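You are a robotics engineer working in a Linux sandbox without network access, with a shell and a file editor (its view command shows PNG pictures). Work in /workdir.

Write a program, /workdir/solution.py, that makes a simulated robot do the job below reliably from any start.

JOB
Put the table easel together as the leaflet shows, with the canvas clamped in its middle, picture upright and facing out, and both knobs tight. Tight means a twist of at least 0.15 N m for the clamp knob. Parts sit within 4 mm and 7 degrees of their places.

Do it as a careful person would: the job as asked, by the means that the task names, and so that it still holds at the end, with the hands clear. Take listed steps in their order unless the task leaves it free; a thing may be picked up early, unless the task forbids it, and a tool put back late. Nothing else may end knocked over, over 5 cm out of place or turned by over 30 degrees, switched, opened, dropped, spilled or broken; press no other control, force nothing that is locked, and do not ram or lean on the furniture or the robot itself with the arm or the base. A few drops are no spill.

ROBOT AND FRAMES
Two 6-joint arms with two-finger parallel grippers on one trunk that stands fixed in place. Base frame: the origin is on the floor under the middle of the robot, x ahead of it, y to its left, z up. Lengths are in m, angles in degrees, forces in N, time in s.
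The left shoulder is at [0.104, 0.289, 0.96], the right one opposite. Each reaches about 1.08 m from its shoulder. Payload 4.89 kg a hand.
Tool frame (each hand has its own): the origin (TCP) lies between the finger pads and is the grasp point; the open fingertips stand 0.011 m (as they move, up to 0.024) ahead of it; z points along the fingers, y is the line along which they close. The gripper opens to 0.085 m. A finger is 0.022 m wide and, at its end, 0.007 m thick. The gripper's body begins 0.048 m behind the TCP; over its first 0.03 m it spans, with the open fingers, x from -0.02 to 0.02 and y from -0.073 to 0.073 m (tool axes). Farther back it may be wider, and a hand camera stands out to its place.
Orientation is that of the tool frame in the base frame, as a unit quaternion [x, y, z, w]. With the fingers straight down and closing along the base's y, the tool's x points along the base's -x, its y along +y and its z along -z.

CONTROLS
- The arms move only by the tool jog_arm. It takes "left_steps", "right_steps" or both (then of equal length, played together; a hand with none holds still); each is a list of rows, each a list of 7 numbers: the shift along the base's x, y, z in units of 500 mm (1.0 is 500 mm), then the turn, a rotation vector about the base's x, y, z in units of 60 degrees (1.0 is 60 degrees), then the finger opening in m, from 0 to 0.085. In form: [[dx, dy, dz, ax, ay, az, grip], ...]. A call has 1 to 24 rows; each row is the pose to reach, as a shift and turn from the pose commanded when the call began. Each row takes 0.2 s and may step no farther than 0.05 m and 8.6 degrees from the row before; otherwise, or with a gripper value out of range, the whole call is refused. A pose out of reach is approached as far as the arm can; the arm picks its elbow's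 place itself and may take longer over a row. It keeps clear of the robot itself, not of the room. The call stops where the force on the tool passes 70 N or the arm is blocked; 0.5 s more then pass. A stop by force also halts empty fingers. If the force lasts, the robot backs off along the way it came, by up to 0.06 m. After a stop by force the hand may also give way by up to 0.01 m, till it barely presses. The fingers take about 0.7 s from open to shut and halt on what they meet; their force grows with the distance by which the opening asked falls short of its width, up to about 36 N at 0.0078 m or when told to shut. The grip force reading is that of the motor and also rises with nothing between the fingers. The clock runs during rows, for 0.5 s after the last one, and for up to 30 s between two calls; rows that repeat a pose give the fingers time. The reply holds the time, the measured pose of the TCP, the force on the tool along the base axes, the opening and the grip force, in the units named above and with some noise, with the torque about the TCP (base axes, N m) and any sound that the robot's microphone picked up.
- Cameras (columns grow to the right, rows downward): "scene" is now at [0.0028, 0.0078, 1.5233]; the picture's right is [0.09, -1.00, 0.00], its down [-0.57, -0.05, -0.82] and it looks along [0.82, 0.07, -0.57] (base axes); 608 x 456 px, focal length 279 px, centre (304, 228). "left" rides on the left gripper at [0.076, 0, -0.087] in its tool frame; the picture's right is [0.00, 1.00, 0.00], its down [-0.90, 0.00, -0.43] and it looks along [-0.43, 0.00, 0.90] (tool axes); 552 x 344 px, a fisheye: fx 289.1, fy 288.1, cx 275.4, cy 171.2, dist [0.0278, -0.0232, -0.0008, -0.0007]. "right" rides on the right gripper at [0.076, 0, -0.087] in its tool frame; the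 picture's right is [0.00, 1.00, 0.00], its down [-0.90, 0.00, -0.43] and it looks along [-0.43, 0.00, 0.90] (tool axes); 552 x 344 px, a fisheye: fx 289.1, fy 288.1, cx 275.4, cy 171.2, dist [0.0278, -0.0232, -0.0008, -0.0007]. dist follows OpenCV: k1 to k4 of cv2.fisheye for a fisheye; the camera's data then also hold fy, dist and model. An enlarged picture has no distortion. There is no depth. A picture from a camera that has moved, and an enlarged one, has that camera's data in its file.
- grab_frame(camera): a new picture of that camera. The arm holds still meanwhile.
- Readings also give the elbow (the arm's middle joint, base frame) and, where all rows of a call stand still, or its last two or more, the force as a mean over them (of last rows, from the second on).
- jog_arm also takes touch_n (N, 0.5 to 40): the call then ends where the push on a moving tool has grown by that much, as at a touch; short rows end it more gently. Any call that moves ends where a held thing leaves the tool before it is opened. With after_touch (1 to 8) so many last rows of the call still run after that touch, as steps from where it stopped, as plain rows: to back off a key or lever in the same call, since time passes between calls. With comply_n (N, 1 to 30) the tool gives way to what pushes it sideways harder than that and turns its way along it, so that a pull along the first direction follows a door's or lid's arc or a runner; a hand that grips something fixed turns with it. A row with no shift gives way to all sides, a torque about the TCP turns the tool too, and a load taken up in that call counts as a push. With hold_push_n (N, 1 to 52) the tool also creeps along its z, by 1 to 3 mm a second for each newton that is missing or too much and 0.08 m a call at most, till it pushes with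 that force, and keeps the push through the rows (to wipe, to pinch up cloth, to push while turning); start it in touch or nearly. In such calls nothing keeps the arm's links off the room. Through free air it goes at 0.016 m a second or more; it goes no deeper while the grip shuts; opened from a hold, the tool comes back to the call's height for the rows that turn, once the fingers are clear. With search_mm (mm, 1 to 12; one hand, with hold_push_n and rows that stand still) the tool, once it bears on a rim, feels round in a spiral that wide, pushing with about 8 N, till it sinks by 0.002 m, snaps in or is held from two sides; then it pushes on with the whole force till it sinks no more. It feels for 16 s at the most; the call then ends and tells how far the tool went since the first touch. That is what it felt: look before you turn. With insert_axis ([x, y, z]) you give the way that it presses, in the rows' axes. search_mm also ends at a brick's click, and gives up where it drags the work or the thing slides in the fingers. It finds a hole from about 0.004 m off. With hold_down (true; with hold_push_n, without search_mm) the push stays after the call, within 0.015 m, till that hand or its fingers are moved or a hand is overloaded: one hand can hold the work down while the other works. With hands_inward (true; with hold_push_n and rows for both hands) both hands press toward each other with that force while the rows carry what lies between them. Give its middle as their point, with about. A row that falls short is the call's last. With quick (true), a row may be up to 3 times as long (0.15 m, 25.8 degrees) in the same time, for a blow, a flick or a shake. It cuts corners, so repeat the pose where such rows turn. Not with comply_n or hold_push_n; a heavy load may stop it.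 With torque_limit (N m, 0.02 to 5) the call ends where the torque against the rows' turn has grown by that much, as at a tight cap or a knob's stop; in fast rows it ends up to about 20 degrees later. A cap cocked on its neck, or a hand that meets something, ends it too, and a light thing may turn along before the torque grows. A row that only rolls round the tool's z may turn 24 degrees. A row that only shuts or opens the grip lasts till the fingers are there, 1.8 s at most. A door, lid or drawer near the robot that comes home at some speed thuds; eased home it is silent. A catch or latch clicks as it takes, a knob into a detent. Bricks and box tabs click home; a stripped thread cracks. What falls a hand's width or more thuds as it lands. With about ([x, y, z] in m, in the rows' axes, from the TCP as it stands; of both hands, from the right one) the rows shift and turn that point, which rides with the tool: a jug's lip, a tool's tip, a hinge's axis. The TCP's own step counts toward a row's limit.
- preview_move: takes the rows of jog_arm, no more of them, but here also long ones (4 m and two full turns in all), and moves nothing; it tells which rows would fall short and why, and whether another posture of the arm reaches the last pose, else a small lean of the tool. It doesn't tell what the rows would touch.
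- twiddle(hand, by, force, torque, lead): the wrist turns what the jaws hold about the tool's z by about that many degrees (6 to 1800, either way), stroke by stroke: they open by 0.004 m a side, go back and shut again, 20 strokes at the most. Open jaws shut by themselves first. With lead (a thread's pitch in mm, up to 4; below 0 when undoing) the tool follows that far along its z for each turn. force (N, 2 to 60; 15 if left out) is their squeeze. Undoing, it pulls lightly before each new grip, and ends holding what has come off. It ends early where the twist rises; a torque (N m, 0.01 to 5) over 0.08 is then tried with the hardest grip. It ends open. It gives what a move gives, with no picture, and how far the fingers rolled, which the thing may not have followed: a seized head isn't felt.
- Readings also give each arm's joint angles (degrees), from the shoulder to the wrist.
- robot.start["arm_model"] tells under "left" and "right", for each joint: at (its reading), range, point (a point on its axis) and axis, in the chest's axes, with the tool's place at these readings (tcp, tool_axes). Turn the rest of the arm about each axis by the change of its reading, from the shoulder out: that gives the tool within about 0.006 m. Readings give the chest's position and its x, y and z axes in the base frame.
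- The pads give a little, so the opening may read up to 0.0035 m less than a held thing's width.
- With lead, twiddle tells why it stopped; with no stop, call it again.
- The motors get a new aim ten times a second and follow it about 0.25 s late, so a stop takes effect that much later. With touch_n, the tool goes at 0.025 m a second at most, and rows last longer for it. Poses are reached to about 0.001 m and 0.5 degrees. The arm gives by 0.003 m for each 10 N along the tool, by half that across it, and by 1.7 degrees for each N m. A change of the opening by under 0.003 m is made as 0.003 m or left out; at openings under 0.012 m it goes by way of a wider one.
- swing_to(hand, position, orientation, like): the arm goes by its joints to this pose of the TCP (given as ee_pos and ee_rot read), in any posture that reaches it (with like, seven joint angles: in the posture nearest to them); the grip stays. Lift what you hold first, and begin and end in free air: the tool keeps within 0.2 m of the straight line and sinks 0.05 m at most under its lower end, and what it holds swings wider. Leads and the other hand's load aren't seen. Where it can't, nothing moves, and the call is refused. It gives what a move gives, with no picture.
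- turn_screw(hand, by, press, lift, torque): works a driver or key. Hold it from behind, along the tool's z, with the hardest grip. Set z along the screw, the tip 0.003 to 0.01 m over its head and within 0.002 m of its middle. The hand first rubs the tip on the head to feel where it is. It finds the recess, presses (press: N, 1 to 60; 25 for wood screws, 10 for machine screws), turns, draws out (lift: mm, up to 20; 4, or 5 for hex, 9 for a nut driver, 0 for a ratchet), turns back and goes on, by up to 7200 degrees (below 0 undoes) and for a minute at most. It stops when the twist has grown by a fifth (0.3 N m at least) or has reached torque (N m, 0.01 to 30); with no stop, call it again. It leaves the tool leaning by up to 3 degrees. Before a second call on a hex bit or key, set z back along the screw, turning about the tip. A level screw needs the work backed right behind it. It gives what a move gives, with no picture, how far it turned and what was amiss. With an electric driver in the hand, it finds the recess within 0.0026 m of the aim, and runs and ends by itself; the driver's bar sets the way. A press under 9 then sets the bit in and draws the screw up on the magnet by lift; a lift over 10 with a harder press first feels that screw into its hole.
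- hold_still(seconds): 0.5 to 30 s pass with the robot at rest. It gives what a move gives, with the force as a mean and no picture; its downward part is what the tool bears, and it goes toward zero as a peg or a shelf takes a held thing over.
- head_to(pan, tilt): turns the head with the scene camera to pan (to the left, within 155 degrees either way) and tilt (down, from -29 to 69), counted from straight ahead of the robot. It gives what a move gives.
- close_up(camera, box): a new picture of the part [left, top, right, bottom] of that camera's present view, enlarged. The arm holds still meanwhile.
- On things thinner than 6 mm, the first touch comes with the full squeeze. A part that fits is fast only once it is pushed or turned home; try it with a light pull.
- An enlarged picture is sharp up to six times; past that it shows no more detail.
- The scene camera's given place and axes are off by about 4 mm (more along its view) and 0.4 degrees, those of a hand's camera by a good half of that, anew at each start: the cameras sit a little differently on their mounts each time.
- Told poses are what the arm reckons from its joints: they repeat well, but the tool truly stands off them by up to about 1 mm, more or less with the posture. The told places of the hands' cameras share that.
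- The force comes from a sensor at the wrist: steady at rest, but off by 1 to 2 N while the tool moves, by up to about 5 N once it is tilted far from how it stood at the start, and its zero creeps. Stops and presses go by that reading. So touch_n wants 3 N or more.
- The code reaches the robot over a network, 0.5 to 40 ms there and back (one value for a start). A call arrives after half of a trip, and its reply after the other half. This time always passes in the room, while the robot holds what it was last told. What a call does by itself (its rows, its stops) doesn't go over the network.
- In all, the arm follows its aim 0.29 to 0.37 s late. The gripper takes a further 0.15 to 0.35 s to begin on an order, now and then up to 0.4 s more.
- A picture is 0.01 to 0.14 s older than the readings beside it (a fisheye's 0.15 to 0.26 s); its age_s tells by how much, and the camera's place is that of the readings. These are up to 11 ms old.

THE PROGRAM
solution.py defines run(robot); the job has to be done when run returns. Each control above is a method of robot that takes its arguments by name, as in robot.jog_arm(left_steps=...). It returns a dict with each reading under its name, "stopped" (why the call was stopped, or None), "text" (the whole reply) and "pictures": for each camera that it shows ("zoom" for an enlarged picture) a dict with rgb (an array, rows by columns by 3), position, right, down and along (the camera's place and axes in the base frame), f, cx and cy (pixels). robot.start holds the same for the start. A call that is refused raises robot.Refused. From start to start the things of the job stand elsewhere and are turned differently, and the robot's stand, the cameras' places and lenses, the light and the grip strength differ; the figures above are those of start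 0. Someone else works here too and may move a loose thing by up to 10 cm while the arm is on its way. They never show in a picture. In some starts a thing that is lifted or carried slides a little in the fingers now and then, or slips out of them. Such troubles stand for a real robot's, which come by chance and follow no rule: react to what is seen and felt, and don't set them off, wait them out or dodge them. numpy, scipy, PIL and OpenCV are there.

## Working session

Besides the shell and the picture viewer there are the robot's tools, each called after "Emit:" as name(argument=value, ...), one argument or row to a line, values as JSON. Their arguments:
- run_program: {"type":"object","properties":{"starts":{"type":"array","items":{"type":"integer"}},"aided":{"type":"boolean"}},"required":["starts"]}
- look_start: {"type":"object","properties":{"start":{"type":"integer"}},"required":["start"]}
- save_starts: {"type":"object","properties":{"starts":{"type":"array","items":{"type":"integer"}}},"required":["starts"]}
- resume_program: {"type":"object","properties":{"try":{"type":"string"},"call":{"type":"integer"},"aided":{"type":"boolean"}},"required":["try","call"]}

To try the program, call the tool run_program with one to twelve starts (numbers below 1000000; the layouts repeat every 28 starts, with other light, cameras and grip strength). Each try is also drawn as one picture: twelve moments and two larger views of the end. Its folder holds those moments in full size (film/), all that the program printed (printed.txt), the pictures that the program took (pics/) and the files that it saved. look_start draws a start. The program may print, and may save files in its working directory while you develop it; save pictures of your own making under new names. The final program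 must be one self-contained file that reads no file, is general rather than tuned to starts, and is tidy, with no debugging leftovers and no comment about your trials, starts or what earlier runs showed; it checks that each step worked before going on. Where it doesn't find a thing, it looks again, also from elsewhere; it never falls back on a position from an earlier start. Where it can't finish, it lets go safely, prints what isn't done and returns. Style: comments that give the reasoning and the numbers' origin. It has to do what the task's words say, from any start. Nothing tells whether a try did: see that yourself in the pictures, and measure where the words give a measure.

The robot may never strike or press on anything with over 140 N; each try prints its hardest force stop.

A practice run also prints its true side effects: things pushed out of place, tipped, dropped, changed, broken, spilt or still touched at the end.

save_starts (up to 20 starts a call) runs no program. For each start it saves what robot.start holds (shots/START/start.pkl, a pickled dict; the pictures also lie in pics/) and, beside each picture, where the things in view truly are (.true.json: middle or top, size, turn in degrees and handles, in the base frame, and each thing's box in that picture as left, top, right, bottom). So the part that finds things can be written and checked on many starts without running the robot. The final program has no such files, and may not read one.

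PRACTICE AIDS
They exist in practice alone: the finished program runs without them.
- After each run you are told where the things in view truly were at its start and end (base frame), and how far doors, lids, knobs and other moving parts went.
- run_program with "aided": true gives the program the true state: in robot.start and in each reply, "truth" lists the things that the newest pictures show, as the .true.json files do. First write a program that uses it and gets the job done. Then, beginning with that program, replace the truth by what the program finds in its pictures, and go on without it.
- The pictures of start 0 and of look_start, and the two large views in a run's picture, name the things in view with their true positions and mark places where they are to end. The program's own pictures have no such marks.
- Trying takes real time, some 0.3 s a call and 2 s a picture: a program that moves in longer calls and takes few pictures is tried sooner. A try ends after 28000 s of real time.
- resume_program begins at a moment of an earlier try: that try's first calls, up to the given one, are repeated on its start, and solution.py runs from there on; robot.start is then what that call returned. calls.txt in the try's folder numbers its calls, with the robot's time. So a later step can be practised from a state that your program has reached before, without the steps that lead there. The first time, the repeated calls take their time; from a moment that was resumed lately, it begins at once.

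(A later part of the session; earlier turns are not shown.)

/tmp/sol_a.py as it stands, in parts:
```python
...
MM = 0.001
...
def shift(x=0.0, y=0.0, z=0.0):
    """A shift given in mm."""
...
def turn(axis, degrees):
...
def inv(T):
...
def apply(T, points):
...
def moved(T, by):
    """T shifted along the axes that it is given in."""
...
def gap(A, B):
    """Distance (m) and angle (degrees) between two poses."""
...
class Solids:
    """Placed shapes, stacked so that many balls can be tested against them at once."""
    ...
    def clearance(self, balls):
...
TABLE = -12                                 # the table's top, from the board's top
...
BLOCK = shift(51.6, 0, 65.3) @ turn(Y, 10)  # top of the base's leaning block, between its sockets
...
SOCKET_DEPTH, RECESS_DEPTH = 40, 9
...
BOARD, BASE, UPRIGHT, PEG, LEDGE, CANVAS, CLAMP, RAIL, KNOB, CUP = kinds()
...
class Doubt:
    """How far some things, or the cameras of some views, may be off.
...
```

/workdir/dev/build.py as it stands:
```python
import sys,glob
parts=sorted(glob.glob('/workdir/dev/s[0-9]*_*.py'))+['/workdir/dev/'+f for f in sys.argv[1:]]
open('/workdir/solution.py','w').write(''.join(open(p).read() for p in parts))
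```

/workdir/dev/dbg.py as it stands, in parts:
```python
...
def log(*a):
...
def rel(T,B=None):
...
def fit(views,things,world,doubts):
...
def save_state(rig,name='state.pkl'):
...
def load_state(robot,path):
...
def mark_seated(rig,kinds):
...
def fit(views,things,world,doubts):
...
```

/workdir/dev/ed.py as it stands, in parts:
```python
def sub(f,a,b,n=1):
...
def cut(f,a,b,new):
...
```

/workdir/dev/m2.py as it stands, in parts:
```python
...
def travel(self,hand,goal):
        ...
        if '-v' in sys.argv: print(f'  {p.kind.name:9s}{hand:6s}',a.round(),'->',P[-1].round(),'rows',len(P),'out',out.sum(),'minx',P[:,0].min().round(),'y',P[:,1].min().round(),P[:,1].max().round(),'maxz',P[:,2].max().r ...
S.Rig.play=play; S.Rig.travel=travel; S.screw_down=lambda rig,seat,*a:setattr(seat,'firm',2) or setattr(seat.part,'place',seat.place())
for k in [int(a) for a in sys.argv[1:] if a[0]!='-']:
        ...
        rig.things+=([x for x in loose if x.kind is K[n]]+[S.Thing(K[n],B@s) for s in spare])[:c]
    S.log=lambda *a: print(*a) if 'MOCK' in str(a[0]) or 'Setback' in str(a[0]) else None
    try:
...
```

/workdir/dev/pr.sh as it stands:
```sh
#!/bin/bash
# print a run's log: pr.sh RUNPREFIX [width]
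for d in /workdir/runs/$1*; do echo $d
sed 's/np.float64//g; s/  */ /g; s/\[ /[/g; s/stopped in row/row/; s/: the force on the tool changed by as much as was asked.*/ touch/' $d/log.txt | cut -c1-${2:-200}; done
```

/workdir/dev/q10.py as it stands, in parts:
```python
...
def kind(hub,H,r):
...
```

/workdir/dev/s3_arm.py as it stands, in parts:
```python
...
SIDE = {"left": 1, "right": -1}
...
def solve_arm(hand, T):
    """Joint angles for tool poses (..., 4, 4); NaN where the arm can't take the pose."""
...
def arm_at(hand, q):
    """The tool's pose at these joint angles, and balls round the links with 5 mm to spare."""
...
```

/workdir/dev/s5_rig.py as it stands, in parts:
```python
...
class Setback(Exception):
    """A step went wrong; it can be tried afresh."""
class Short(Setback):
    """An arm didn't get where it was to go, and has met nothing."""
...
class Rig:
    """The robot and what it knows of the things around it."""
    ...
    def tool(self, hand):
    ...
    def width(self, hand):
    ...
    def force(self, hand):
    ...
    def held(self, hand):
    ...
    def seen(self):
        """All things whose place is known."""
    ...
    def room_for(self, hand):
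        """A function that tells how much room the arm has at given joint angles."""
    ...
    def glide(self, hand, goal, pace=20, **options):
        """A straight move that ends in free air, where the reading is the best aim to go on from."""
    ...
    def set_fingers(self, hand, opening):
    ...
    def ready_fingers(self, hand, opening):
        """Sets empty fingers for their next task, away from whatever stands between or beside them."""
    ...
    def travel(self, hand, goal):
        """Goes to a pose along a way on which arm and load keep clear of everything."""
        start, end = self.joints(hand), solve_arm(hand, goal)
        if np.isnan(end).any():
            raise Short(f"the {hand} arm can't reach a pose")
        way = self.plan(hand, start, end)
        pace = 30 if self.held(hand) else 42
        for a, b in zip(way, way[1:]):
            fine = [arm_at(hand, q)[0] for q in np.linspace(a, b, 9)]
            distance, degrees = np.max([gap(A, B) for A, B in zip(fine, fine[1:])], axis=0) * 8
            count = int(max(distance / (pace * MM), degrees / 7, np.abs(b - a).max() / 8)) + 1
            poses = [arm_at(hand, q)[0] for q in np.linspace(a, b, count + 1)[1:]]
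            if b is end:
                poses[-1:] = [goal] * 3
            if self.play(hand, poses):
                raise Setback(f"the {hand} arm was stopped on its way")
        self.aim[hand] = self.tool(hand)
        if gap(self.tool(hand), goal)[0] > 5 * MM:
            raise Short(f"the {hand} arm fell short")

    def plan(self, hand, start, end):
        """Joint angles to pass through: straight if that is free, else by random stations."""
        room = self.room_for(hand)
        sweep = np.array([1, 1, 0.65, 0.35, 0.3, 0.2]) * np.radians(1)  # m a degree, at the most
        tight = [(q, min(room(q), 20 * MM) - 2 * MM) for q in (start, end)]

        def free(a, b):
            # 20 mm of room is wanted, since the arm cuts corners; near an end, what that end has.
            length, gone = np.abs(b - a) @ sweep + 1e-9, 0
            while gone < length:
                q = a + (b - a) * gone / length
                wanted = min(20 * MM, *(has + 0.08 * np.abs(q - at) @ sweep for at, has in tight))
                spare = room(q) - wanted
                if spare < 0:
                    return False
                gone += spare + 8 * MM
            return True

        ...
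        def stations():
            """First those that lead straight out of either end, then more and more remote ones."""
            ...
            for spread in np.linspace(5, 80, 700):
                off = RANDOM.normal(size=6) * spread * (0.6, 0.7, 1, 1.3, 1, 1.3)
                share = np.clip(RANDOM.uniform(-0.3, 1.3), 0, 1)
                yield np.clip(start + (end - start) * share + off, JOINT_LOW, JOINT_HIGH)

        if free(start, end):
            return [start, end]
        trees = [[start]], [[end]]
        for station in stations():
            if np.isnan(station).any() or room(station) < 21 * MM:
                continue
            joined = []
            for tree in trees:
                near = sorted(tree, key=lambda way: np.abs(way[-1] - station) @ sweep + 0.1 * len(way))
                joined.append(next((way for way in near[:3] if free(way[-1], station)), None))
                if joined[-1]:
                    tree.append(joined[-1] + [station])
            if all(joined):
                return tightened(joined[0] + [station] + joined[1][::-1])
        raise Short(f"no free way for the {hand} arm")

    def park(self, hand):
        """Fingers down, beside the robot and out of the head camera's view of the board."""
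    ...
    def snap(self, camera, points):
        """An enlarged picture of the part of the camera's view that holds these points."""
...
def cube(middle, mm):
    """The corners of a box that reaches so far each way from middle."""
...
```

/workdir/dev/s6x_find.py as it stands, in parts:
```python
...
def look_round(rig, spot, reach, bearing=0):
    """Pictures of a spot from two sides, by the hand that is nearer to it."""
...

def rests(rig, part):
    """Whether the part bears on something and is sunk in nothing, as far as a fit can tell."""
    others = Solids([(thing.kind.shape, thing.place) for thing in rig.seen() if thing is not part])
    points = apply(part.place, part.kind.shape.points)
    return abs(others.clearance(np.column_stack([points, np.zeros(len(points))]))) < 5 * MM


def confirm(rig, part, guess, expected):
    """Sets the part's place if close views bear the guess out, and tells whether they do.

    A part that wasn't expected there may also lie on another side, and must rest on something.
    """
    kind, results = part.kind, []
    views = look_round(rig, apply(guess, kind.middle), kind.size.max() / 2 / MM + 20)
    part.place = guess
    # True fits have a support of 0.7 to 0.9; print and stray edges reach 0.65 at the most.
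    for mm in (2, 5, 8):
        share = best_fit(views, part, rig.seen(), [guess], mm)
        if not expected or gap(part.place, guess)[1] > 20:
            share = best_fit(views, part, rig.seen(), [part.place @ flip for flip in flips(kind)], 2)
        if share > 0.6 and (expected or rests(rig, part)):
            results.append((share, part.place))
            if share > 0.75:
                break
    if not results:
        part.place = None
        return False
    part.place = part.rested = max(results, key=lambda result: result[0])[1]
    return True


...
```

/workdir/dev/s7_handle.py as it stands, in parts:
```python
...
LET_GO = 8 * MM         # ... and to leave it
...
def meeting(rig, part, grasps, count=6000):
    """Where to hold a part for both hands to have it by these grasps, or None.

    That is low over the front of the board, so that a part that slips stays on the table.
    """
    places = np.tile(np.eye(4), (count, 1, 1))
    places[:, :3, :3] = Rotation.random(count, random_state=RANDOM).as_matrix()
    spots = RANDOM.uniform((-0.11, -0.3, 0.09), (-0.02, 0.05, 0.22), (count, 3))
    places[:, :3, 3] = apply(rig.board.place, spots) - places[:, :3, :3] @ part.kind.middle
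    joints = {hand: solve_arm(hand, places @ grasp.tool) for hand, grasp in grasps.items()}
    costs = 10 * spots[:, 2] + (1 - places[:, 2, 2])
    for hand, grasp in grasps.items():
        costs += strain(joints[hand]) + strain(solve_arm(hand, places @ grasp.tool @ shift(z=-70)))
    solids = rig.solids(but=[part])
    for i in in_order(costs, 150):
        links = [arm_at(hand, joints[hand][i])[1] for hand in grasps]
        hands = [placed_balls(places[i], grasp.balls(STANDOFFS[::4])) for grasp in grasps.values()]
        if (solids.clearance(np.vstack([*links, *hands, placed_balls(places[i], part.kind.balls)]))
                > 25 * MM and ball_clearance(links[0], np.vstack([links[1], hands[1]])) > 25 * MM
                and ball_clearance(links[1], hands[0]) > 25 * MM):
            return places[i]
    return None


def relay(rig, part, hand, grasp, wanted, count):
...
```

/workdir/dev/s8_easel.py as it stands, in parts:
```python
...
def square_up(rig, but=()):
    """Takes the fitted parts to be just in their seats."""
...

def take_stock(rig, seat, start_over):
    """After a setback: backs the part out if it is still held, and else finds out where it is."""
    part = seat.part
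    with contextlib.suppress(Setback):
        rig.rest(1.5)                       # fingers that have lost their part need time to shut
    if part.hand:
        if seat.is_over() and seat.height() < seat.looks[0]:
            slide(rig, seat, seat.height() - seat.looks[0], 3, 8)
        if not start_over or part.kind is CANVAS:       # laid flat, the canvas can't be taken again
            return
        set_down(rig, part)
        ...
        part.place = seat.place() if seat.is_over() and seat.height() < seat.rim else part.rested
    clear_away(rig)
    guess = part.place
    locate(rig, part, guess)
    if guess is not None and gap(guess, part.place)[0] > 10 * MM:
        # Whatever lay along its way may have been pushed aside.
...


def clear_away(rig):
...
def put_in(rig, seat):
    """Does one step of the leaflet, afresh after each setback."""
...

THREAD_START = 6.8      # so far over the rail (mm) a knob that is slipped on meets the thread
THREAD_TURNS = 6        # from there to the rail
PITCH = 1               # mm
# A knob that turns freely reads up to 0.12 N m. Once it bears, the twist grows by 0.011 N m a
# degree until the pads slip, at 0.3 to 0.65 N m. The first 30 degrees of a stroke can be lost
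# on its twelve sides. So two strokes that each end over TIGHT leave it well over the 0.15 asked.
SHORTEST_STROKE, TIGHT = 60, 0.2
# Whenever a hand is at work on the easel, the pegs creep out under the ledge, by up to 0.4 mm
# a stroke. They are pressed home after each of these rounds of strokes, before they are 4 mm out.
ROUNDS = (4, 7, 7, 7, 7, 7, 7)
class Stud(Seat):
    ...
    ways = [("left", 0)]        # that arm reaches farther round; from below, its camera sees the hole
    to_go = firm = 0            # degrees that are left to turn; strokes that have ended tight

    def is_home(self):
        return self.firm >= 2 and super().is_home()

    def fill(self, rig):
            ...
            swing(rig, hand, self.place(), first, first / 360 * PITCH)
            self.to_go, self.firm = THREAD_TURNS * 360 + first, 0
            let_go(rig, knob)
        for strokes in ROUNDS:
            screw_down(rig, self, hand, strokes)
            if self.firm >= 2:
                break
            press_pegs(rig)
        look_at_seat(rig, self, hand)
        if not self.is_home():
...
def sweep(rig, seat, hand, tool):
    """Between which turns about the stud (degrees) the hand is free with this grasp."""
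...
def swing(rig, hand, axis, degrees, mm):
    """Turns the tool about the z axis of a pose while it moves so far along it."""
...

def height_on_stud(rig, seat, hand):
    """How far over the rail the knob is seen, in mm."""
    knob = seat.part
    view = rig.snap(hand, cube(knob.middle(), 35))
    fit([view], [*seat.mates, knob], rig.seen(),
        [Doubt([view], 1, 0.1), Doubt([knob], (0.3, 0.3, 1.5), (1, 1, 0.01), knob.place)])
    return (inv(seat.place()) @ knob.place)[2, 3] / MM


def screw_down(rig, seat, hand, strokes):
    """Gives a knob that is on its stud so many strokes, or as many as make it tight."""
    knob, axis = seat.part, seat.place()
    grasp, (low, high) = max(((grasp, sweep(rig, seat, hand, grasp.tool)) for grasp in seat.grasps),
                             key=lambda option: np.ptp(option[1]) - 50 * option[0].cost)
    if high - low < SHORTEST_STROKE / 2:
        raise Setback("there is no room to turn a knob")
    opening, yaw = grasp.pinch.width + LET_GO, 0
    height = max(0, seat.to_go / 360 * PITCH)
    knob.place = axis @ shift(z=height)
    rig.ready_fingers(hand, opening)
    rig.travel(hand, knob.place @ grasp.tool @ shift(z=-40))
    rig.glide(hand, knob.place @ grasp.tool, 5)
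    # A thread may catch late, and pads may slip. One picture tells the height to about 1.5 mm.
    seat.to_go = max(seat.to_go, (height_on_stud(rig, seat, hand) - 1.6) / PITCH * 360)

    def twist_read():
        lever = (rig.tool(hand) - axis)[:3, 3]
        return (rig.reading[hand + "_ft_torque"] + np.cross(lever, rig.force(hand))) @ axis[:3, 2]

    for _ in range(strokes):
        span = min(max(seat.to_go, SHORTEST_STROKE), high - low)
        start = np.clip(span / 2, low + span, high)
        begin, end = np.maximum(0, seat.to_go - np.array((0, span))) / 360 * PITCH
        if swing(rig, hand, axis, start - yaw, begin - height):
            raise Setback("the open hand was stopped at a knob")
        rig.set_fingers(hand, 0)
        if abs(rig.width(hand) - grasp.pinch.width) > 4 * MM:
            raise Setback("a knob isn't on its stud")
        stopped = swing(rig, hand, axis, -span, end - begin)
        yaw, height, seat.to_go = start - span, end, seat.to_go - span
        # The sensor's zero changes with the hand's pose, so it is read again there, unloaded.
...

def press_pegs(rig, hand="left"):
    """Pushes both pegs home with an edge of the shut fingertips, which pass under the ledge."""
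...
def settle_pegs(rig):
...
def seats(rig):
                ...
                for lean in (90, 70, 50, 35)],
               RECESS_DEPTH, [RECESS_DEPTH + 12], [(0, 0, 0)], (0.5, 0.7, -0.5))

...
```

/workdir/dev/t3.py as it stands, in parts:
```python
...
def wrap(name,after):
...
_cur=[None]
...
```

```bash
cd /workdir/dev; cat > /tmp/e.py <<'EOF'
from ed import *
f='s8_easel.py'
cut(f,"THREAD_START = 6.8","# Whenever a hand is at work",'''THREAD_START = 6.8      # so far over the rail (mm) a knob that is slipped on meets the thread
THREAD_TURNS = 6        # from there to the rail
PITCH = 1               # mm
# The twist on a knob that turns freely reads up to 0.13 N m. Once the knob bears, it grows by
# 0.011 N m a degree. Twice the 0.15 N m asked allows for the sensor, and is yet under what would
# make the pads slip round the knob and wrench the easel out of its cleats.
TIGHT = 0.3
SHORTEST_STROKE, LAST_STROKES = 60, 240     # degrees; over the last ones the twist is watched
''')
sub(f,"""    to_go = firm = 0            # degrees that are left to turn; strokes that have ended tight

    def is_home(self):
        return self.firm >= 2 and super().is_home()
""","""    to_go, twists = 0, ()       # degrees that are left to turn; the greatest twist of each stroke

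    def is_tight(self):
        \"\"\"Pads that slip at less than TIGHT must show two thirds of it three times.\"\"\"
        twists = np.array(self.twists)
        return (twists > 0.9 * TIGHT).any() or (twists > 2 / 3 * TIGHT).sum() >= 3

    def is_home(self):
        return self.is_tight() and super().is_home()
""")
sub(f,"self.to_go, self.firm = THREAD_TURNS * 360 + first, 0","self.to_go, self.twists = THREAD_TURNS * 360 + first, ()")
sub(f,"""            screw_down(rig, self, hand, strokes)
            if self.firm >= 2:
                break
            press_pegs(rig)
""","""            if not self.is_tight():
                screw_down(rig, self, hand, strokes)
            if self.is_tight():
                break
            press_pegs(rig)
""")
cut(f,"def height_on_stud","def press_pegs",'''def height_on_stud(rig, seat, hand):
    """How far over the rail the knob is seen, in mm."""
    knob = seat.part
    view, things = rig.snap(hand, cube(knob.middle(), 35)), [*seat.mates, knob]
    before = view.place
    fit([view], things, rig.seen(),
        [Doubt([view], 1, 0.1), Doubt([knob], (0.3, 0.3, 1.5), (1, 1, 0.01), knob.place)])
    if support([view], things, rig.seen())[0] < 0.7 or gap(view.place, before)[0] > 4.5 * MM:
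        raise Setback("the easel has moved under the hand")
    return (inv(seat.place()) @ knob.place)[2, 3] / MM


def stroke(rig, seat, hand, degrees):
    """Takes the knob, turns it on by so much or till it is tight, and lets go. Returns the turn."""
    axis, opening, turned = seat.place(), rig.opening[hand], 0

    def twist_read():
        lever = (rig.tool(hand) - axis)[:3, 3]
        return (rig.reading[hand + "_ft_torque"] + np.cross(lever, rig.force(hand))) @ axis[:3, 2]

    twists = [twist_read()]
    rig.set_fingers(hand, 0)
    if abs(rig.width(hand) - KNOB.pinches[0].width) > 4 * MM:
        raise Setback("a knob isn't on its stud")
    while turned < degrees - 1 and twists[-1] - twists[0] < TIGHT:
        step = min(degrees - turned, max(7.5, seat.to_go - LAST_STROKES))
        if swing(rig, hand, axis, -step, -np.clip(seat.to_go, 0, step) / 360 * PITCH):
            raise Setback("a knob slipped out of the fingers")
        turned, seat.to_go = turned + step, seat.to_go - step
        twists.append(twist_read())
    # The sensor's zero changes with the hand's pose, so it is read again, unloaded.
    rig.set_fingers(hand, opening)
    seat.twists += (max(twists) - max(twists[0], twist_read()),)
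    return turned


def screw_down(rig, seat, hand, strokes):
    """Gives a knob that is on its stud so many strokes, or as many as make it tight."""
    knob, axis, yaw = seat.part, seat.place(), 0
    grasp, (low, high) = max(((grasp, sweep(rig, seat, hand, grasp.tool)) for grasp in seat.grasps),
                             key=lambda option: np.ptp(option[1]) - 50 * option[0].cost)
    if high - low < SHORTEST_STROKE / 2:
        raise Setback("there is no room to turn a knob")

    def reckoned():
        return axis @ shift(z=max(0, seat.to_go / 360 * PITCH))

    def swing_open(degrees):
        if swing(rig, hand, axis, degrees, 0):
            raise Setback("the open hand was stopped at a knob")

    knob.place = reckoned()
    rig.ready_fingers(hand, grasp.pinch.width + LET_GO)
    rig.travel(hand, knob.place @ grasp.tool @ shift(z=-40))
    rig.glide(hand, knob.place @ grasp.tool, 5)
    for _ in range(strokes):
        span = min(max(seat.to_go, SHORTEST_STROKE), high - low)
        start = np.clip(span / 2, low + span, high)
        swing_open(start - yaw)
        yaw = start - stroke(rig, seat, hand, span)
        if seat.is_tight():
            break
    swing_open(-yaw)
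    knob.place = reckoned()
    rig.glide(hand, rig.aim[hand] @ shift(z=-40), 8)
    # A thread may catch late, and pads may slip. One picture tells the height to about 1.5 mm.
    seat.to_go = max(seat.to_go, (height_on_stud(rig, seat, hand) - 1.6) / PITCH * 360)


''')
sub(f,"""               RECESS_DEPTH, [RECESS_DEPTH + 12], [(0, 0, 0)], (0.5, 0.7, -0.5))""",
"""               RECESS_DEPTH - 3, [RECESS_DEPTH + 12], [(0, 0, 0)], (0.5, 0.7, -0.5))""")
sub(f,"""    clear_away(rig)
    guess = part.place
""","""    clear_away(rig)
    find_easel(rig)
    guess = part.place
""")
sub(f,"def take_stock(",'''def find_easel(rig):
    """Makes sure that the easel stands as it did, or else finds how it stands now."""
    square_up(rig)
    base, before = rig.easel[0], rig.easel[0].place
    corners = np.vstack([thing.corners() for thing in rig.easel])
    views = [rig.snap("scene", np.vstack([corners - 0.04, corners + 0.04]))]

    def fit_from(place, mm, degrees):
        base.place = place
        square_up(rig)
        fit(views, rig.easel, rig.seen(),
            [Doubt(rig.easel, (mm, mm, mm / 5), (degrees / 5, degrees / 5, degrees), place)])
        return support(views, rig.easel, rig.seen())[0], base.place

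    share, place = fit_from(before, 1.5, 1)
    if share > 0.55 and gap(place, before)[0] < 2.5 * MM and gap(place, before)[1] < 1.5:
        base.place = before
    else:
        fits = [fit_from(before @ turn(Z, yaw), 8, 4) for yaw in (0, -8, 8, -16, 16)]
        base.place = place = max(fits, key=lambda result: result[0])[1]
        square_up(rig)
        views += look_round(rig, apply(place @ BLOCK, (0, 0, 0)), 110)
        if fit_from(place, 2, 1.5)[0] < 0.55:
            base.place = before
    square_up(rig)


def take_stock(''')

f='s6x_find.py'
cut(f,"def rests(","def confirm(",'''def rests(rig, part):
    """Whether the part bears on the table or on the kit and is sunk in nothing, as far as a fit tells."""
    points = apply(part.place, part.kind.shape.points)
    kit = Solids([(thing.kind.shape, thing.place) for thing in rig.seen() if thing not in (part, rig.room)])
    return abs(min(kit.clearance(np.column_stack([points, np.zeros(len(points))])),
                   (points - rig.board.place[:3, 3])[:, 2].min() - TABLE * MM)) < 5 * MM


''')
sub(f,"    # True fits have a support of 0.7 to 0.9; print and stray edges reach 0.65 at the most.\n",
"    # Some of a part's edges are faint, so a right fit has a support of only 0.7 to 0.9.\n")

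f='s5_rig.py'
sub(f,"""        way = self.plan(hand, start, end)
""","""        ways = (self.plan(hand, start, end, slack) for slack in ((0, 0.04, 1) if self.held(hand) else (1,)))
        way = next(filter(None, ways), None)
        if way is None:
            raise Short(f"no free way for the {hand} arm")
""")
sub(f,'''    def plan(self, hand, start, end):
        """Joint angles to pass through: straight if that is free, else by random stations."""
        room = self.room_for(hand)
''','''    def fence(self, hand, ends, slack):
        """A function that tells, at given joint angles, how far the load is within the space
        that it is to keep to, and which shift would bring it there.

        That space lies low over the table, and the farther from its front edge the higher it
        is, so that a part that slips stays on the table. It takes in both ends of the way.
        """
        part = self.held(hand)
        middle = apply(inv(part.grasp.tool), part.kind.middle) if part else np.zeros(3)
        slanted = np.array([[1, 0, -0.25], Y, Z]) @ self.board.place[:3, :3].T

        def spot(q):
            return slanted @ (apply(arm_at(hand, q)[0], middle) - self.board.place[:3, 3])
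        spots = np.array([spot(q) for q in ends])
        low = np.minimum(spots.min(0) - 0.01, (-0.1, -0.33, -1)) - slack
        high = np.maximum(spots.max(0) + (0.01, 0.01, 0.045), (1, 0.33, 0.13)) + slack

        def within(q):
            at = spot(q)
            inward = np.clip(at, low + 0.01, high - 0.01) - at
            return np.minimum(at - low, high - at).min(), np.linalg.solve(slanted, inward)
        return within

    def plan(self, hand, start, end, slack):
        """Joint angles to pass through: straight if that is free, else by random stations; or None."""
        room, within = self.room_for(hand), self.fence(hand, (start, end), slack)
''')
sub(f,"""                spare = room(q) - wanted
""","""                spare = min(room(q) - wanted, within(q)[0])
""")
sub(f,"""        for station in stations():
            if np.isnan(station).any() or room(station) < 21 * MM:
""","""        for station in stations():
            if not np.isnan(station).any():
                station = solve_arm(hand, moved(arm_at(hand, station)[0], within(station)[1]))
            if np.isnan(station).any() or room(station) < 21 * MM:
""")
sub(f,"""        raise Short(f"no free way for the {hand} arm")

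    def park""","""        return None

    def park""")
f='s7_handle.py'
sub(f,"""    costs = 10 * spots[:, 2] + (1 - places[:, 2, 2])
""","""    far = np.abs(spots[:, 1] - apply(inv(rig.board.place), part.middle())[1])
    costs = 10 * spots[:, 2] - 8 * spots[:, 0] + 2 * far + (1 - places[:, 2, 2])
""")
EOF
PYTHONPATH=. python3 /tmp/e.py
cat > t5.py <<'EOF'
wrap('sweep',lambda r,t,*a:log('  sweep',r))
wrap('height_on_stud',lambda r,t,rig,seat,h:log('  on stud',round(r,2),'to_go',round(seat.to_go)))
_tw=[]
def _twr(rig,hand,axis):
    return round(float((rig.reading[hand+'_ft_torque']+np.cross((rig.tool(hand)-axis)[:3,3],rig.force(hand)))@axis[:3,2]),2)
def _sw(r,t,rig,hand,axis,deg,mm): _tw.append((_twr(rig,hand,axis),rig.force(hand)@axis[:3,:3]))
wrap('swing',_sw)
_stroke=stroke
def stroke(rig,seat,hand,degrees):
    axis=seat.place(); z=_twr(rig,hand,axis); F=rig.force(hand)@axis[:3,:3]; _tw.clear()
    try: return _stroke(rig,seat,hand,degrees)
    finally: log('  stroke',round(degrees),'to_go',round(seat.to_go),'tw',seat.twists and round(seat.twists[-1],2),[round(t-z,2) for t,_ in _tw],'un',round(_twr(rig,hand,axis)-z,2),_tw and (_tw[-1][1]-F).round(1))
_k=[0]
def _pi(r,t,rig,seat):
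    log('DONE',seat.part.kind.name,f'cpu {t:.0f}')
    if SAVE: save_state(rig,f'state{_k[0]}.pkl')
    _k[0]+=1
wrap('put_in',_pi)
wrap('survey',lambda r,t,rig:save_state(rig))
wrap('set_down',lambda r,t,rig,p,*a:log('set_down',rel(p.place)))
wrap('press_pegs',lambda r,t,*a:log('pressed pegs'))
wrap('pegs_are_home',lambda r,t,rig:log('pegs home',r,[rel(p.place,p.seat.place()) for p in rig.easel if p.kind is PEG],'base',rel(rig.easel[0].place)))
_fe=find_easel; _sup=support
def find_easel(rig):
    global support
    def support(*a):
        r=_sup(*a); log('   easel support',round(r[0],2),r[1],rel(rig.easel[0].place)); return r
    try: _fe(rig)
    finally: support=_sup
    log('find_easel',rel(rig.easel[0].place))
_plan=Rig.plan
def plan(self,hand,start,end,slack):
    t=_time.process_time(); r=_plan(self,hand,start,end,slack)
    if r is None: log('NOPLAN',hand,slack,f'{_time.process_time()-t:.0f}s')
    return r
Rig.plan=plan
EOF
sed -i "s/setattr(seat,'firm',2)/setattr(seat,'twists',(1,))/; s/or 'Setback' in str(a\[0\])/or 'Setback' in str(a[0]) or 'NOPLAN' in str(a[0])/" m2.py
python3 build.py dbg.py t3.py t5.py; grep -n "board.place is None\|def middle" s*.py; (PYTHONPATH=.:$PYTHONPATH python3 m2.py -v 2 > /tmp/a.txt 2>&1 & PYTHONPATH=.:$PYTHONPATH python3 m2.py -v 12 > /tmp/b.txt 2>&1; wait); cat /tmp/a.txt /tmp/b.txt
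```

```text
s4_vision.py:14:    def middle(self):
  upright  left   [ -0. 145.  50.] -> [ 82. -55. 237.] rows 24 out 0 minx -45.0 y -55.0 145.0 maxz 272.0 2.9s
  upright  left   [ -0. 205.  50.] -> [ 82.  55. 237.] rows 25 out 0 minx 8.0 y 55.0 206.0 maxz 272.0 3.1s
  peg      left   [-120.  -50.   61.] -> [ 12. -55. 111.] rows 28 out 0 minx -118.0 y -66.0 -51.0 maxz 114.0 1.7s
  peg      left   [-120.   50.   61.] -> [ 12.  55. 111.] rows 28 out 0 minx -118.0 y 44.0 55.0 maxz 115.0 1.7s
  ledge    left   [-30. 276.  46.] -> [-34. -55. 122.] rows 23 out 0 minx -50.0 y -55.0 276.0 maxz 152.0 2.4s
  ledge    right  [-34. -55. 122.] -> [-95.  32. 177.] rows 10 out 0 minx -95.0 y -41.0 32.0 maxz 177.0 0.2s
  ledge    left   [-95.  32. 177.] -> [ 95.   0. 356.] rows 43 out 0 minx -86.0 y 0.0 140.0 maxz 368.0 9.9s
  canvas   right  [ 110. -280.  100.] -> [ 41.   0. 230.] rows 21 out 0 minx -3.0 y -314.0 0.0 maxz 265.0 3.1s
  clamp    left   [ -15. -283.   43.] -> [ -35. -210.  107.] rows 7 out 0 minx -35.0 y -275.0 -210.0 maxz 107.0 0.8s
  clamp    right  [ -35. -210.  107.] -> [ 93.  -0. 349.] rows 18 out 0 minx -45.0 y -202.0 3.0 maxz 363.0 2.0s
  top rail left   [-30. 365.  41.] -> [-55.  45. 114.] rows 22 out 0 minx -55.0 y 45.0 349.0 maxz 114.0 0.2s
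  top rail right  [-55.  45. 114.] -> [-82. -16. 101.] rows 14 out 0 minx -82.0 y -16.0 64.0 maxz 116.0 4.7s
  top rail left   [-82. -16. 101.] -> [102.   0. 349.] rows 16 out 0 minx -76.0 y -16.0 0.0 maxz 349.0 1.8s
  knob     left   [ -90. -150.   43.] -> [101. -55. 347.] rows 20 out 0 minx -81.0 y -155.0 -55.0 maxz 382.0 2.6s
  knob     right  [ 153. -305.   44.] -> [ -39. -311.   48.] rows 25 out 0 minx -39.0 y -311.0 -305.0 maxz 75.0 0.7s
  knob     left   [ -39. -311.   43.] -> [101.  55. 347.] rows 29 out 0 minx -37.0 y -313.0 55.0 maxz 382.0 4.6s
  cup      right  [  50. -256.   56.] -> [-22.   0.  66.] rows 27 out 0 minx -45.0 y -255.0 0.0 maxz 99.0 3.5s
OK 2 [0.79 0.2 ] cpu 123
upright   travels 2 rows 49 out 0 minx -45 rise mean 35 max 35 cpu mean 3.0 max 3.1
peg       travels 2 rows 56 out 0 minx -118 rise mean 4 max 4 cpu mean 1.7 max 1.7
ledge     travels 3 rows 76 out 0 minx -95 rise mean 14 max 30 cpu mean 4.2 max 9.9
canvas    travels 1 rows 21 out 0 minx -3 rise mean 35 max 35 cpu mean 3.1 max 3.1
clamp     travels 2 rows 25 out 0 minx -45 rise mean 7 max 14 cpu mean 1.4 max 2.0
top rail  travels 3 rows 52 out 0 minx -82 rise mean 0 max 1 cpu mean 2.2 max 4.7
knob      travels 3 rows 74 out 0 minx -81 rise mean 32 max 35 cpu mean 2.7 max 4.6
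cup       travels 1 rows 27 out 0 minx -45 rise mean 33 max 33 cpu mean 3.5 max 3.5
  upright  left   [ -0. 145.  50.] -> [ 82. -55. 237.] rows 24 out 0 minx -45.0 y -55.0 145.0 maxz 272.0 2.9s
  upright  left   [ -0. 205.  50.] -> [ 82.  55. 237.] rows 24 out 0 minx 2.0 y 55.0 205.0 maxz 272.0 3.0s
  peg      left   [-120.  -50.   61.] -> [ 12. -55. 111.] rows 28 out 0 minx -118.0 y -66.0 -51.0 maxz 114.0 1.6s
  peg      left   [-120.   50.   61.] -> [ 12.  55. 111.] rows 28 out 0 minx -118.0 y 43.0 55.0 maxz 114.0 1.6s
  ledge    left   [-30. 276.  46.] -> [-50.  28. 141.] rows 16 out 0 minx -50.0 y 28.0 258.0 maxz 141.0 0.2s
  ledge    right  [-50.  28. 141.] -> [ -87. -154.  134.] rows 32 out 0 minx -87.0 y -154.0 28.0 maxz 176.0 5.6s
  ledge    left   [ -87. -154.  134.] -> [ 95.   0. 356.] rows 44 out 0 minx -87.0 y -154.0 0.0 maxz 378.0 4.5s
  canvas   right  [ 105. -280.  100.] -> [ -85. -234.  138.] rows 13 out 0 minx -85.0 y -284.0 -234.0 maxz 139.0 0.7s
  canvas   left   [ -85. -234.  138.] -> [ 23.  -0. 228.] rows 13 out 0 minx -74.0 y -208.0 0.0 maxz 229.0 1.2s
  clamp    right  [ -89. -253.   43.] -> [ -45. -287.  114.] rows 10 out 0 minx -79.0 y -287.0 -256.0 maxz 114.0 0.2s
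  clamp    left   [ -45. -287.  114.] -> [ 93.   0. 349.] rows 21 out 0 minx -35.0 y -274.0 0.0 maxz 373.0 2.6s
  top rail left   [-30. 365.  41.] -> [-62.  13. 100.] rows 20 out 0 minx -62.0 y 13.0 365.0 maxz 100.0 0.8s
  top rail right  [-62.  13. 100.] -> [-24. -35. 117.] rows 9 out 0 minx -53.0 y -35.0 8.0 maxz 117.0 0.1s
  top rail left   [-24. -35. 117.] -> [102.   0. 349.] rows 18 out 0 minx -46.0 y -35.0 0.0 maxz 371.0 2.4s
  knob     right  [  12. -338.   44.] -> [ -37. -108.   93.] rows 24 out 0 minx -37.0 y -327.0 -108.0 maxz 93.0 0.2s
  knob     left   [ -37. -108.   93.] -> [101. -55. 347.] rows 22 out 0 minx -33.0 y -108.0 -55.0 maxz 372.0 2.2s
  knob     right  [  64. -271.   44.] -> [-123. -173.   48.] rows 22 out 0 minx -123.0 y -265.0 -173.0 maxz 48.0 0.3s
  knob     left   [-123. -173.   43.] -> [101.  55. 347.] rows 22 out 0 minx -108.0 y -166.0 55.0 maxz 382.0 2.8s
  cup      left   [ -98. -378.   57.] -> [-22.  -0.  66.] rows 16 out 0 minx -85.0 y -353.0 -0.0 maxz 66.0 0.3s
OK 12 [0.89 0.15] cpu 129
upright   travels 2 rows 48 out 0 minx -45 rise mean 35 max 35 cpu mean 2.9 max 3.0
peg       travels 2 rows 56 out 0 minx -118 rise mean 3 max 3 cpu mean 1.6 max 1.6
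ledge     travels 3 rows 92 out 0 minx -87 rise mean 19 max 35 cpu mean 3.4 max 5.6
canvas    travels 2 rows 26 out 0 minx -85 rise mean 0 max 0 cpu mean 0.9 max 1.2
clamp     travels 2 rows 31 out 0 minx -79 rise mean 12 max 24 cpu mean 1.4 max 2.6
top rail  travels 3 rows 47 out 0 minx -62 rise mean 7 max 22 cpu mean 1.1 max 2.4
knob      travels 4 rows 90 out 0 minx -123 rise mean 15 max 35 cpu mean 1.4 max 2.8
cup       travels 1 rows 16 out 0 minx -85 rise mean 0 max 0 cpu mean 0.3 max 0.3
```

```bash
cd /workdir/dev; cat > t11.py <<'EOF'
def run(robot):
    rig=load_state(robot,'/workdir/runs/031_start92/state8.pkl')
    for h in SIDE: rig.aim[h]=rig.tool(h)
    rig.opening['left']=0
    ss=mark_seated(rig,[UPRIGHT,PEG,LEDGE,CANVAS,CLAMP,RAIL,KNOB]); square_up(rig)
    seat=ss[9]; rig.easel.remove(seat.part); seat.part.seat=None; _cur[0]=seat; _k[0]=9
    rig.glide('left',shift(-60,0,10)@rig.tool('left'),5)
    take_stock(rig,seat,False)
    for seat in ss[9:]:
        put_in(rig,seat)
        if seat.part.kind is KNOB: settle_pegs(rig)
    clear_away(rig)
EOF
python3 build.py dbg.py t3.py t5.py t11.py
```

```text
(no output)
```

Emit:
resume_program(
  try="031_start92",
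  call=920,
  aided=true,
)

```text
start 92: the program ran to its end; ended at 2302 s after 84 calls; force stops 0; side effects: none; picture: runs/033_start92/film.png
truly, at the start (base frame, m): easel upright middle [0.835, 0.306, 0.757], turned -90.0 degrees; ledge peg middle [0.715, 0.151, 0.768], turned -90.0 degrees; easel upright middle [0.835, 0.246, 0.757], turned -90.0 degrees; ledge peg middle [0.715, 0.051, 0.768], turned -90.0 degrees; easel ledge middle [0.805, 0.377, 0.753], turned 0.0 degrees; painted canvas middle [0.945, -0.179, 0.807], turned -90.0 degrees; canvas clamp middle [0.84, -0.241, 0.753], turned 81.0 degrees; easel top rail middle [0.805, 0.466, 0.748], turned 0.0 degrees; rinsing cup middle [0.765, -0.201, 0.763], turned -134.0 degrees; clamp knob middle [0.785, -0.099, 0.75], turned 132.0 degrees; clamp knob middle [0.663, -0.071, 0.741], turned -2.0 degrees; easel base middle [0.872, 0.101, 0.776], turned -90.0 degrees; easel parts board middle [0.835, 0.101, 0.75], turned -90.0 degrees; easel leaflet middle [1.102, 0.321, 0.863], turned -90.0 degrees; manikin hand middle [0.805, -0.384, 0.764], turned -90.0 degrees
truly, at the end (base frame, m): easel upright middle [0.898, 0.157, 0.919], turned -107.0 degrees; ledge peg middle [0.878, 0.164, 0.849], turned 84.0 degrees; easel upright middle [0.866, 0.052, 0.917], turned -107.0 degrees; ledge peg middle [0.847, 0.059, 0.847], turned 76.0 degrees; easel ledge middle [0.863, 0.111, 0.867], turned -107.0 degrees; painted canvas middle [0.87, 0.108, 0.936], turned -107.0 degrees; canvas clamp middle [0.891, 0.1, 1.003], turned -107.0 degrees; easel top rail middle [0.909, 0.096, 1.046], turned -107.0 degrees; rinsing cup middle [0.789, 0.135, 0.779], turned 126.0 degrees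; clamp knob middle [0.894, 0.042, 1.059], turned 82.0 degrees; clamp knob middle [0.926, 0.147, 1.06], turned 27.0 degrees; manikin waist middle [0.723, -0.479, 0.751], turned -90.0 degrees
```

```bash
cd /workdir/dev; ./pr.sh 033 200 | head -70
```

```text
/workdir/runs/033_start92
[2103s c641] easel support 0.36 699 [1. 4.94 0.18] r[-0.04 0.09 1.69]
[2103s c641] easel support 0.49 725 [-14.74 19.89 1.96] r[0.81 -1.3 -13.83]
[2103s c641] easel support 0.72 723 [-28.84 22.11 5.06] r[0.95 1.62 -13.57]
[2103s c641] easel support 0.41 714 [-18.55 14.19 -1.63] r[2.33 0.46 -2.32]
[2103s c641] easel support 0.72 720 [-29.56 22.18 5.72] r[0.97 1.75 -13.51]
[2103s c641] easel support 0.37 688 [15.48 1.86 -0.59] r[1.26 1.14 9.6 ]
[2120s c648] easel support 0.66 2212 [-27.56 21.43 4.05] r[1.19 1.71 -13.21]
[2120s c648] find_easel [-27.56 21.43 4.05] r[1.19 1.71 -13.21]
[2136s c653] sweep [-55, 40]
[2136s c653] sweep [-70, 60]
[2136s c653] sweep [-65, 60]
[2154s c662] stroke 60 to_go -15 tw 0.52 [0.01, 0.53] un 0.01 [0.1 -0.5 2.2]
[2158s c665] on stud 0.1 to_go -15
[2158s c668] DONE knob cpu 3
[2158s c668] saved state9.pkl
[2168s c674] STOP jog_arm row 12 (left hand) touch
[2183s c679] pressed pegs
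[2194s c685] pegs home True ['[-0.07 0.62 -0.26] r[0.02 -0.31 -0.02]', '[-0.27 -0.27 -0.88] r[-0.03 -0.13 -0.01]'] base [-27.5 28.33 4.02] r[1.19 1.61 -17.26]
[2194s c685] == usable cup {'left': [0.2, 0.4, 0.55], 'right': [0.2, 0.2, 0.4, 0.4, 0.55, 0.55]} 0.1s
[2194s c685] pick ('right', 0.04, '[1.29 4.81 41.67] r[131.89 101.2 -23.26]', array([0., 0., 1.]), 'skew', 0, 'passes', 0) 0.0s
[2203s c689] see_lying True [-70.03 -300.7 1.03] r[0.3 0.98 -172.86]
[2209s c692] take True right 0.04 38.1 [-0.85 0. 0.53] r[0. 0.15 0. ]
[2212s c693] NOPLAN right 0 30s
[2251s c698] carry [0.16 -0.17 21.18] r[-0.18 -0.09 -0.1 ] F[0.72 -1.9 -1.04] T[0.25 0.06 0.13]
[2255s c702] see_held 0.85 [(0.86, 159.0), (0.85, 205.0), (0.8, 30.0)] grasp [-2.95 -0.49 41.2 ] r[0.08 161.19 0.56]
[2255s c702] joint [-0.94 -0.94 21.4 ] r[-0.58 -1.11 -0.06] F[0.32 -1.92 -1.26] T[0.24 -0.01 0.12] []
[2258s c703] carry [0.5 0.29 21.1 ] r[0.2 -0.06 -0.02] F[0.57 -1.1 -0.66] T[0.13 0.07 0.08]
[2260s c704] carry [-0.67 -0.29 9.27] r[0.2 -0.06 -0.02] F[0.65 -1.62 -1.45] T[0.23 0.04 0.11]
[2260s c705] STOP jog_arm row 9 (right hand) touch
[2262s c705] slide [0.12 -0.14 5.59] r[0.2 -0.06 -0.02] F[0.96 -1.62 -1.14] T[0.24 -0.03 0.1 ]
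[2279s c706] feel [1.16 -0.85 0.12] r[0.03 0.28 -0.03] F[-2.81 2.51 5.27] T[0.14 0.09 0.07] ["right joints allow a turn about the tool's z of: [120.0, -220.0]", 'the right tool went since the first to
[2279s c707] STOP jog_arm row 5 (right hand) touch
[2281s c707] slide [1.26 -0.81 0.23] r[0.24 0.18 -0.47] F[-0.37 1.23 -0.63] T[0.25 -0. 0.13]
[2284s c712] DONE cup cpu 38
[2284s c712] saved state10.pkl
```

```bash
cd /workdir/dev; python3 build.py dbg.py t3.py t5.py; python3 -c "import ast;ast.parse(open('/workdir/solution.py').read())"; ls /workdir/runs | tail -3; free -m | head -2
```

```text
031_start99
032_start92
033_start92
               total        used        free      shared  buff/cache   available
Mem:            3984         312        3754          13          83        3671
```

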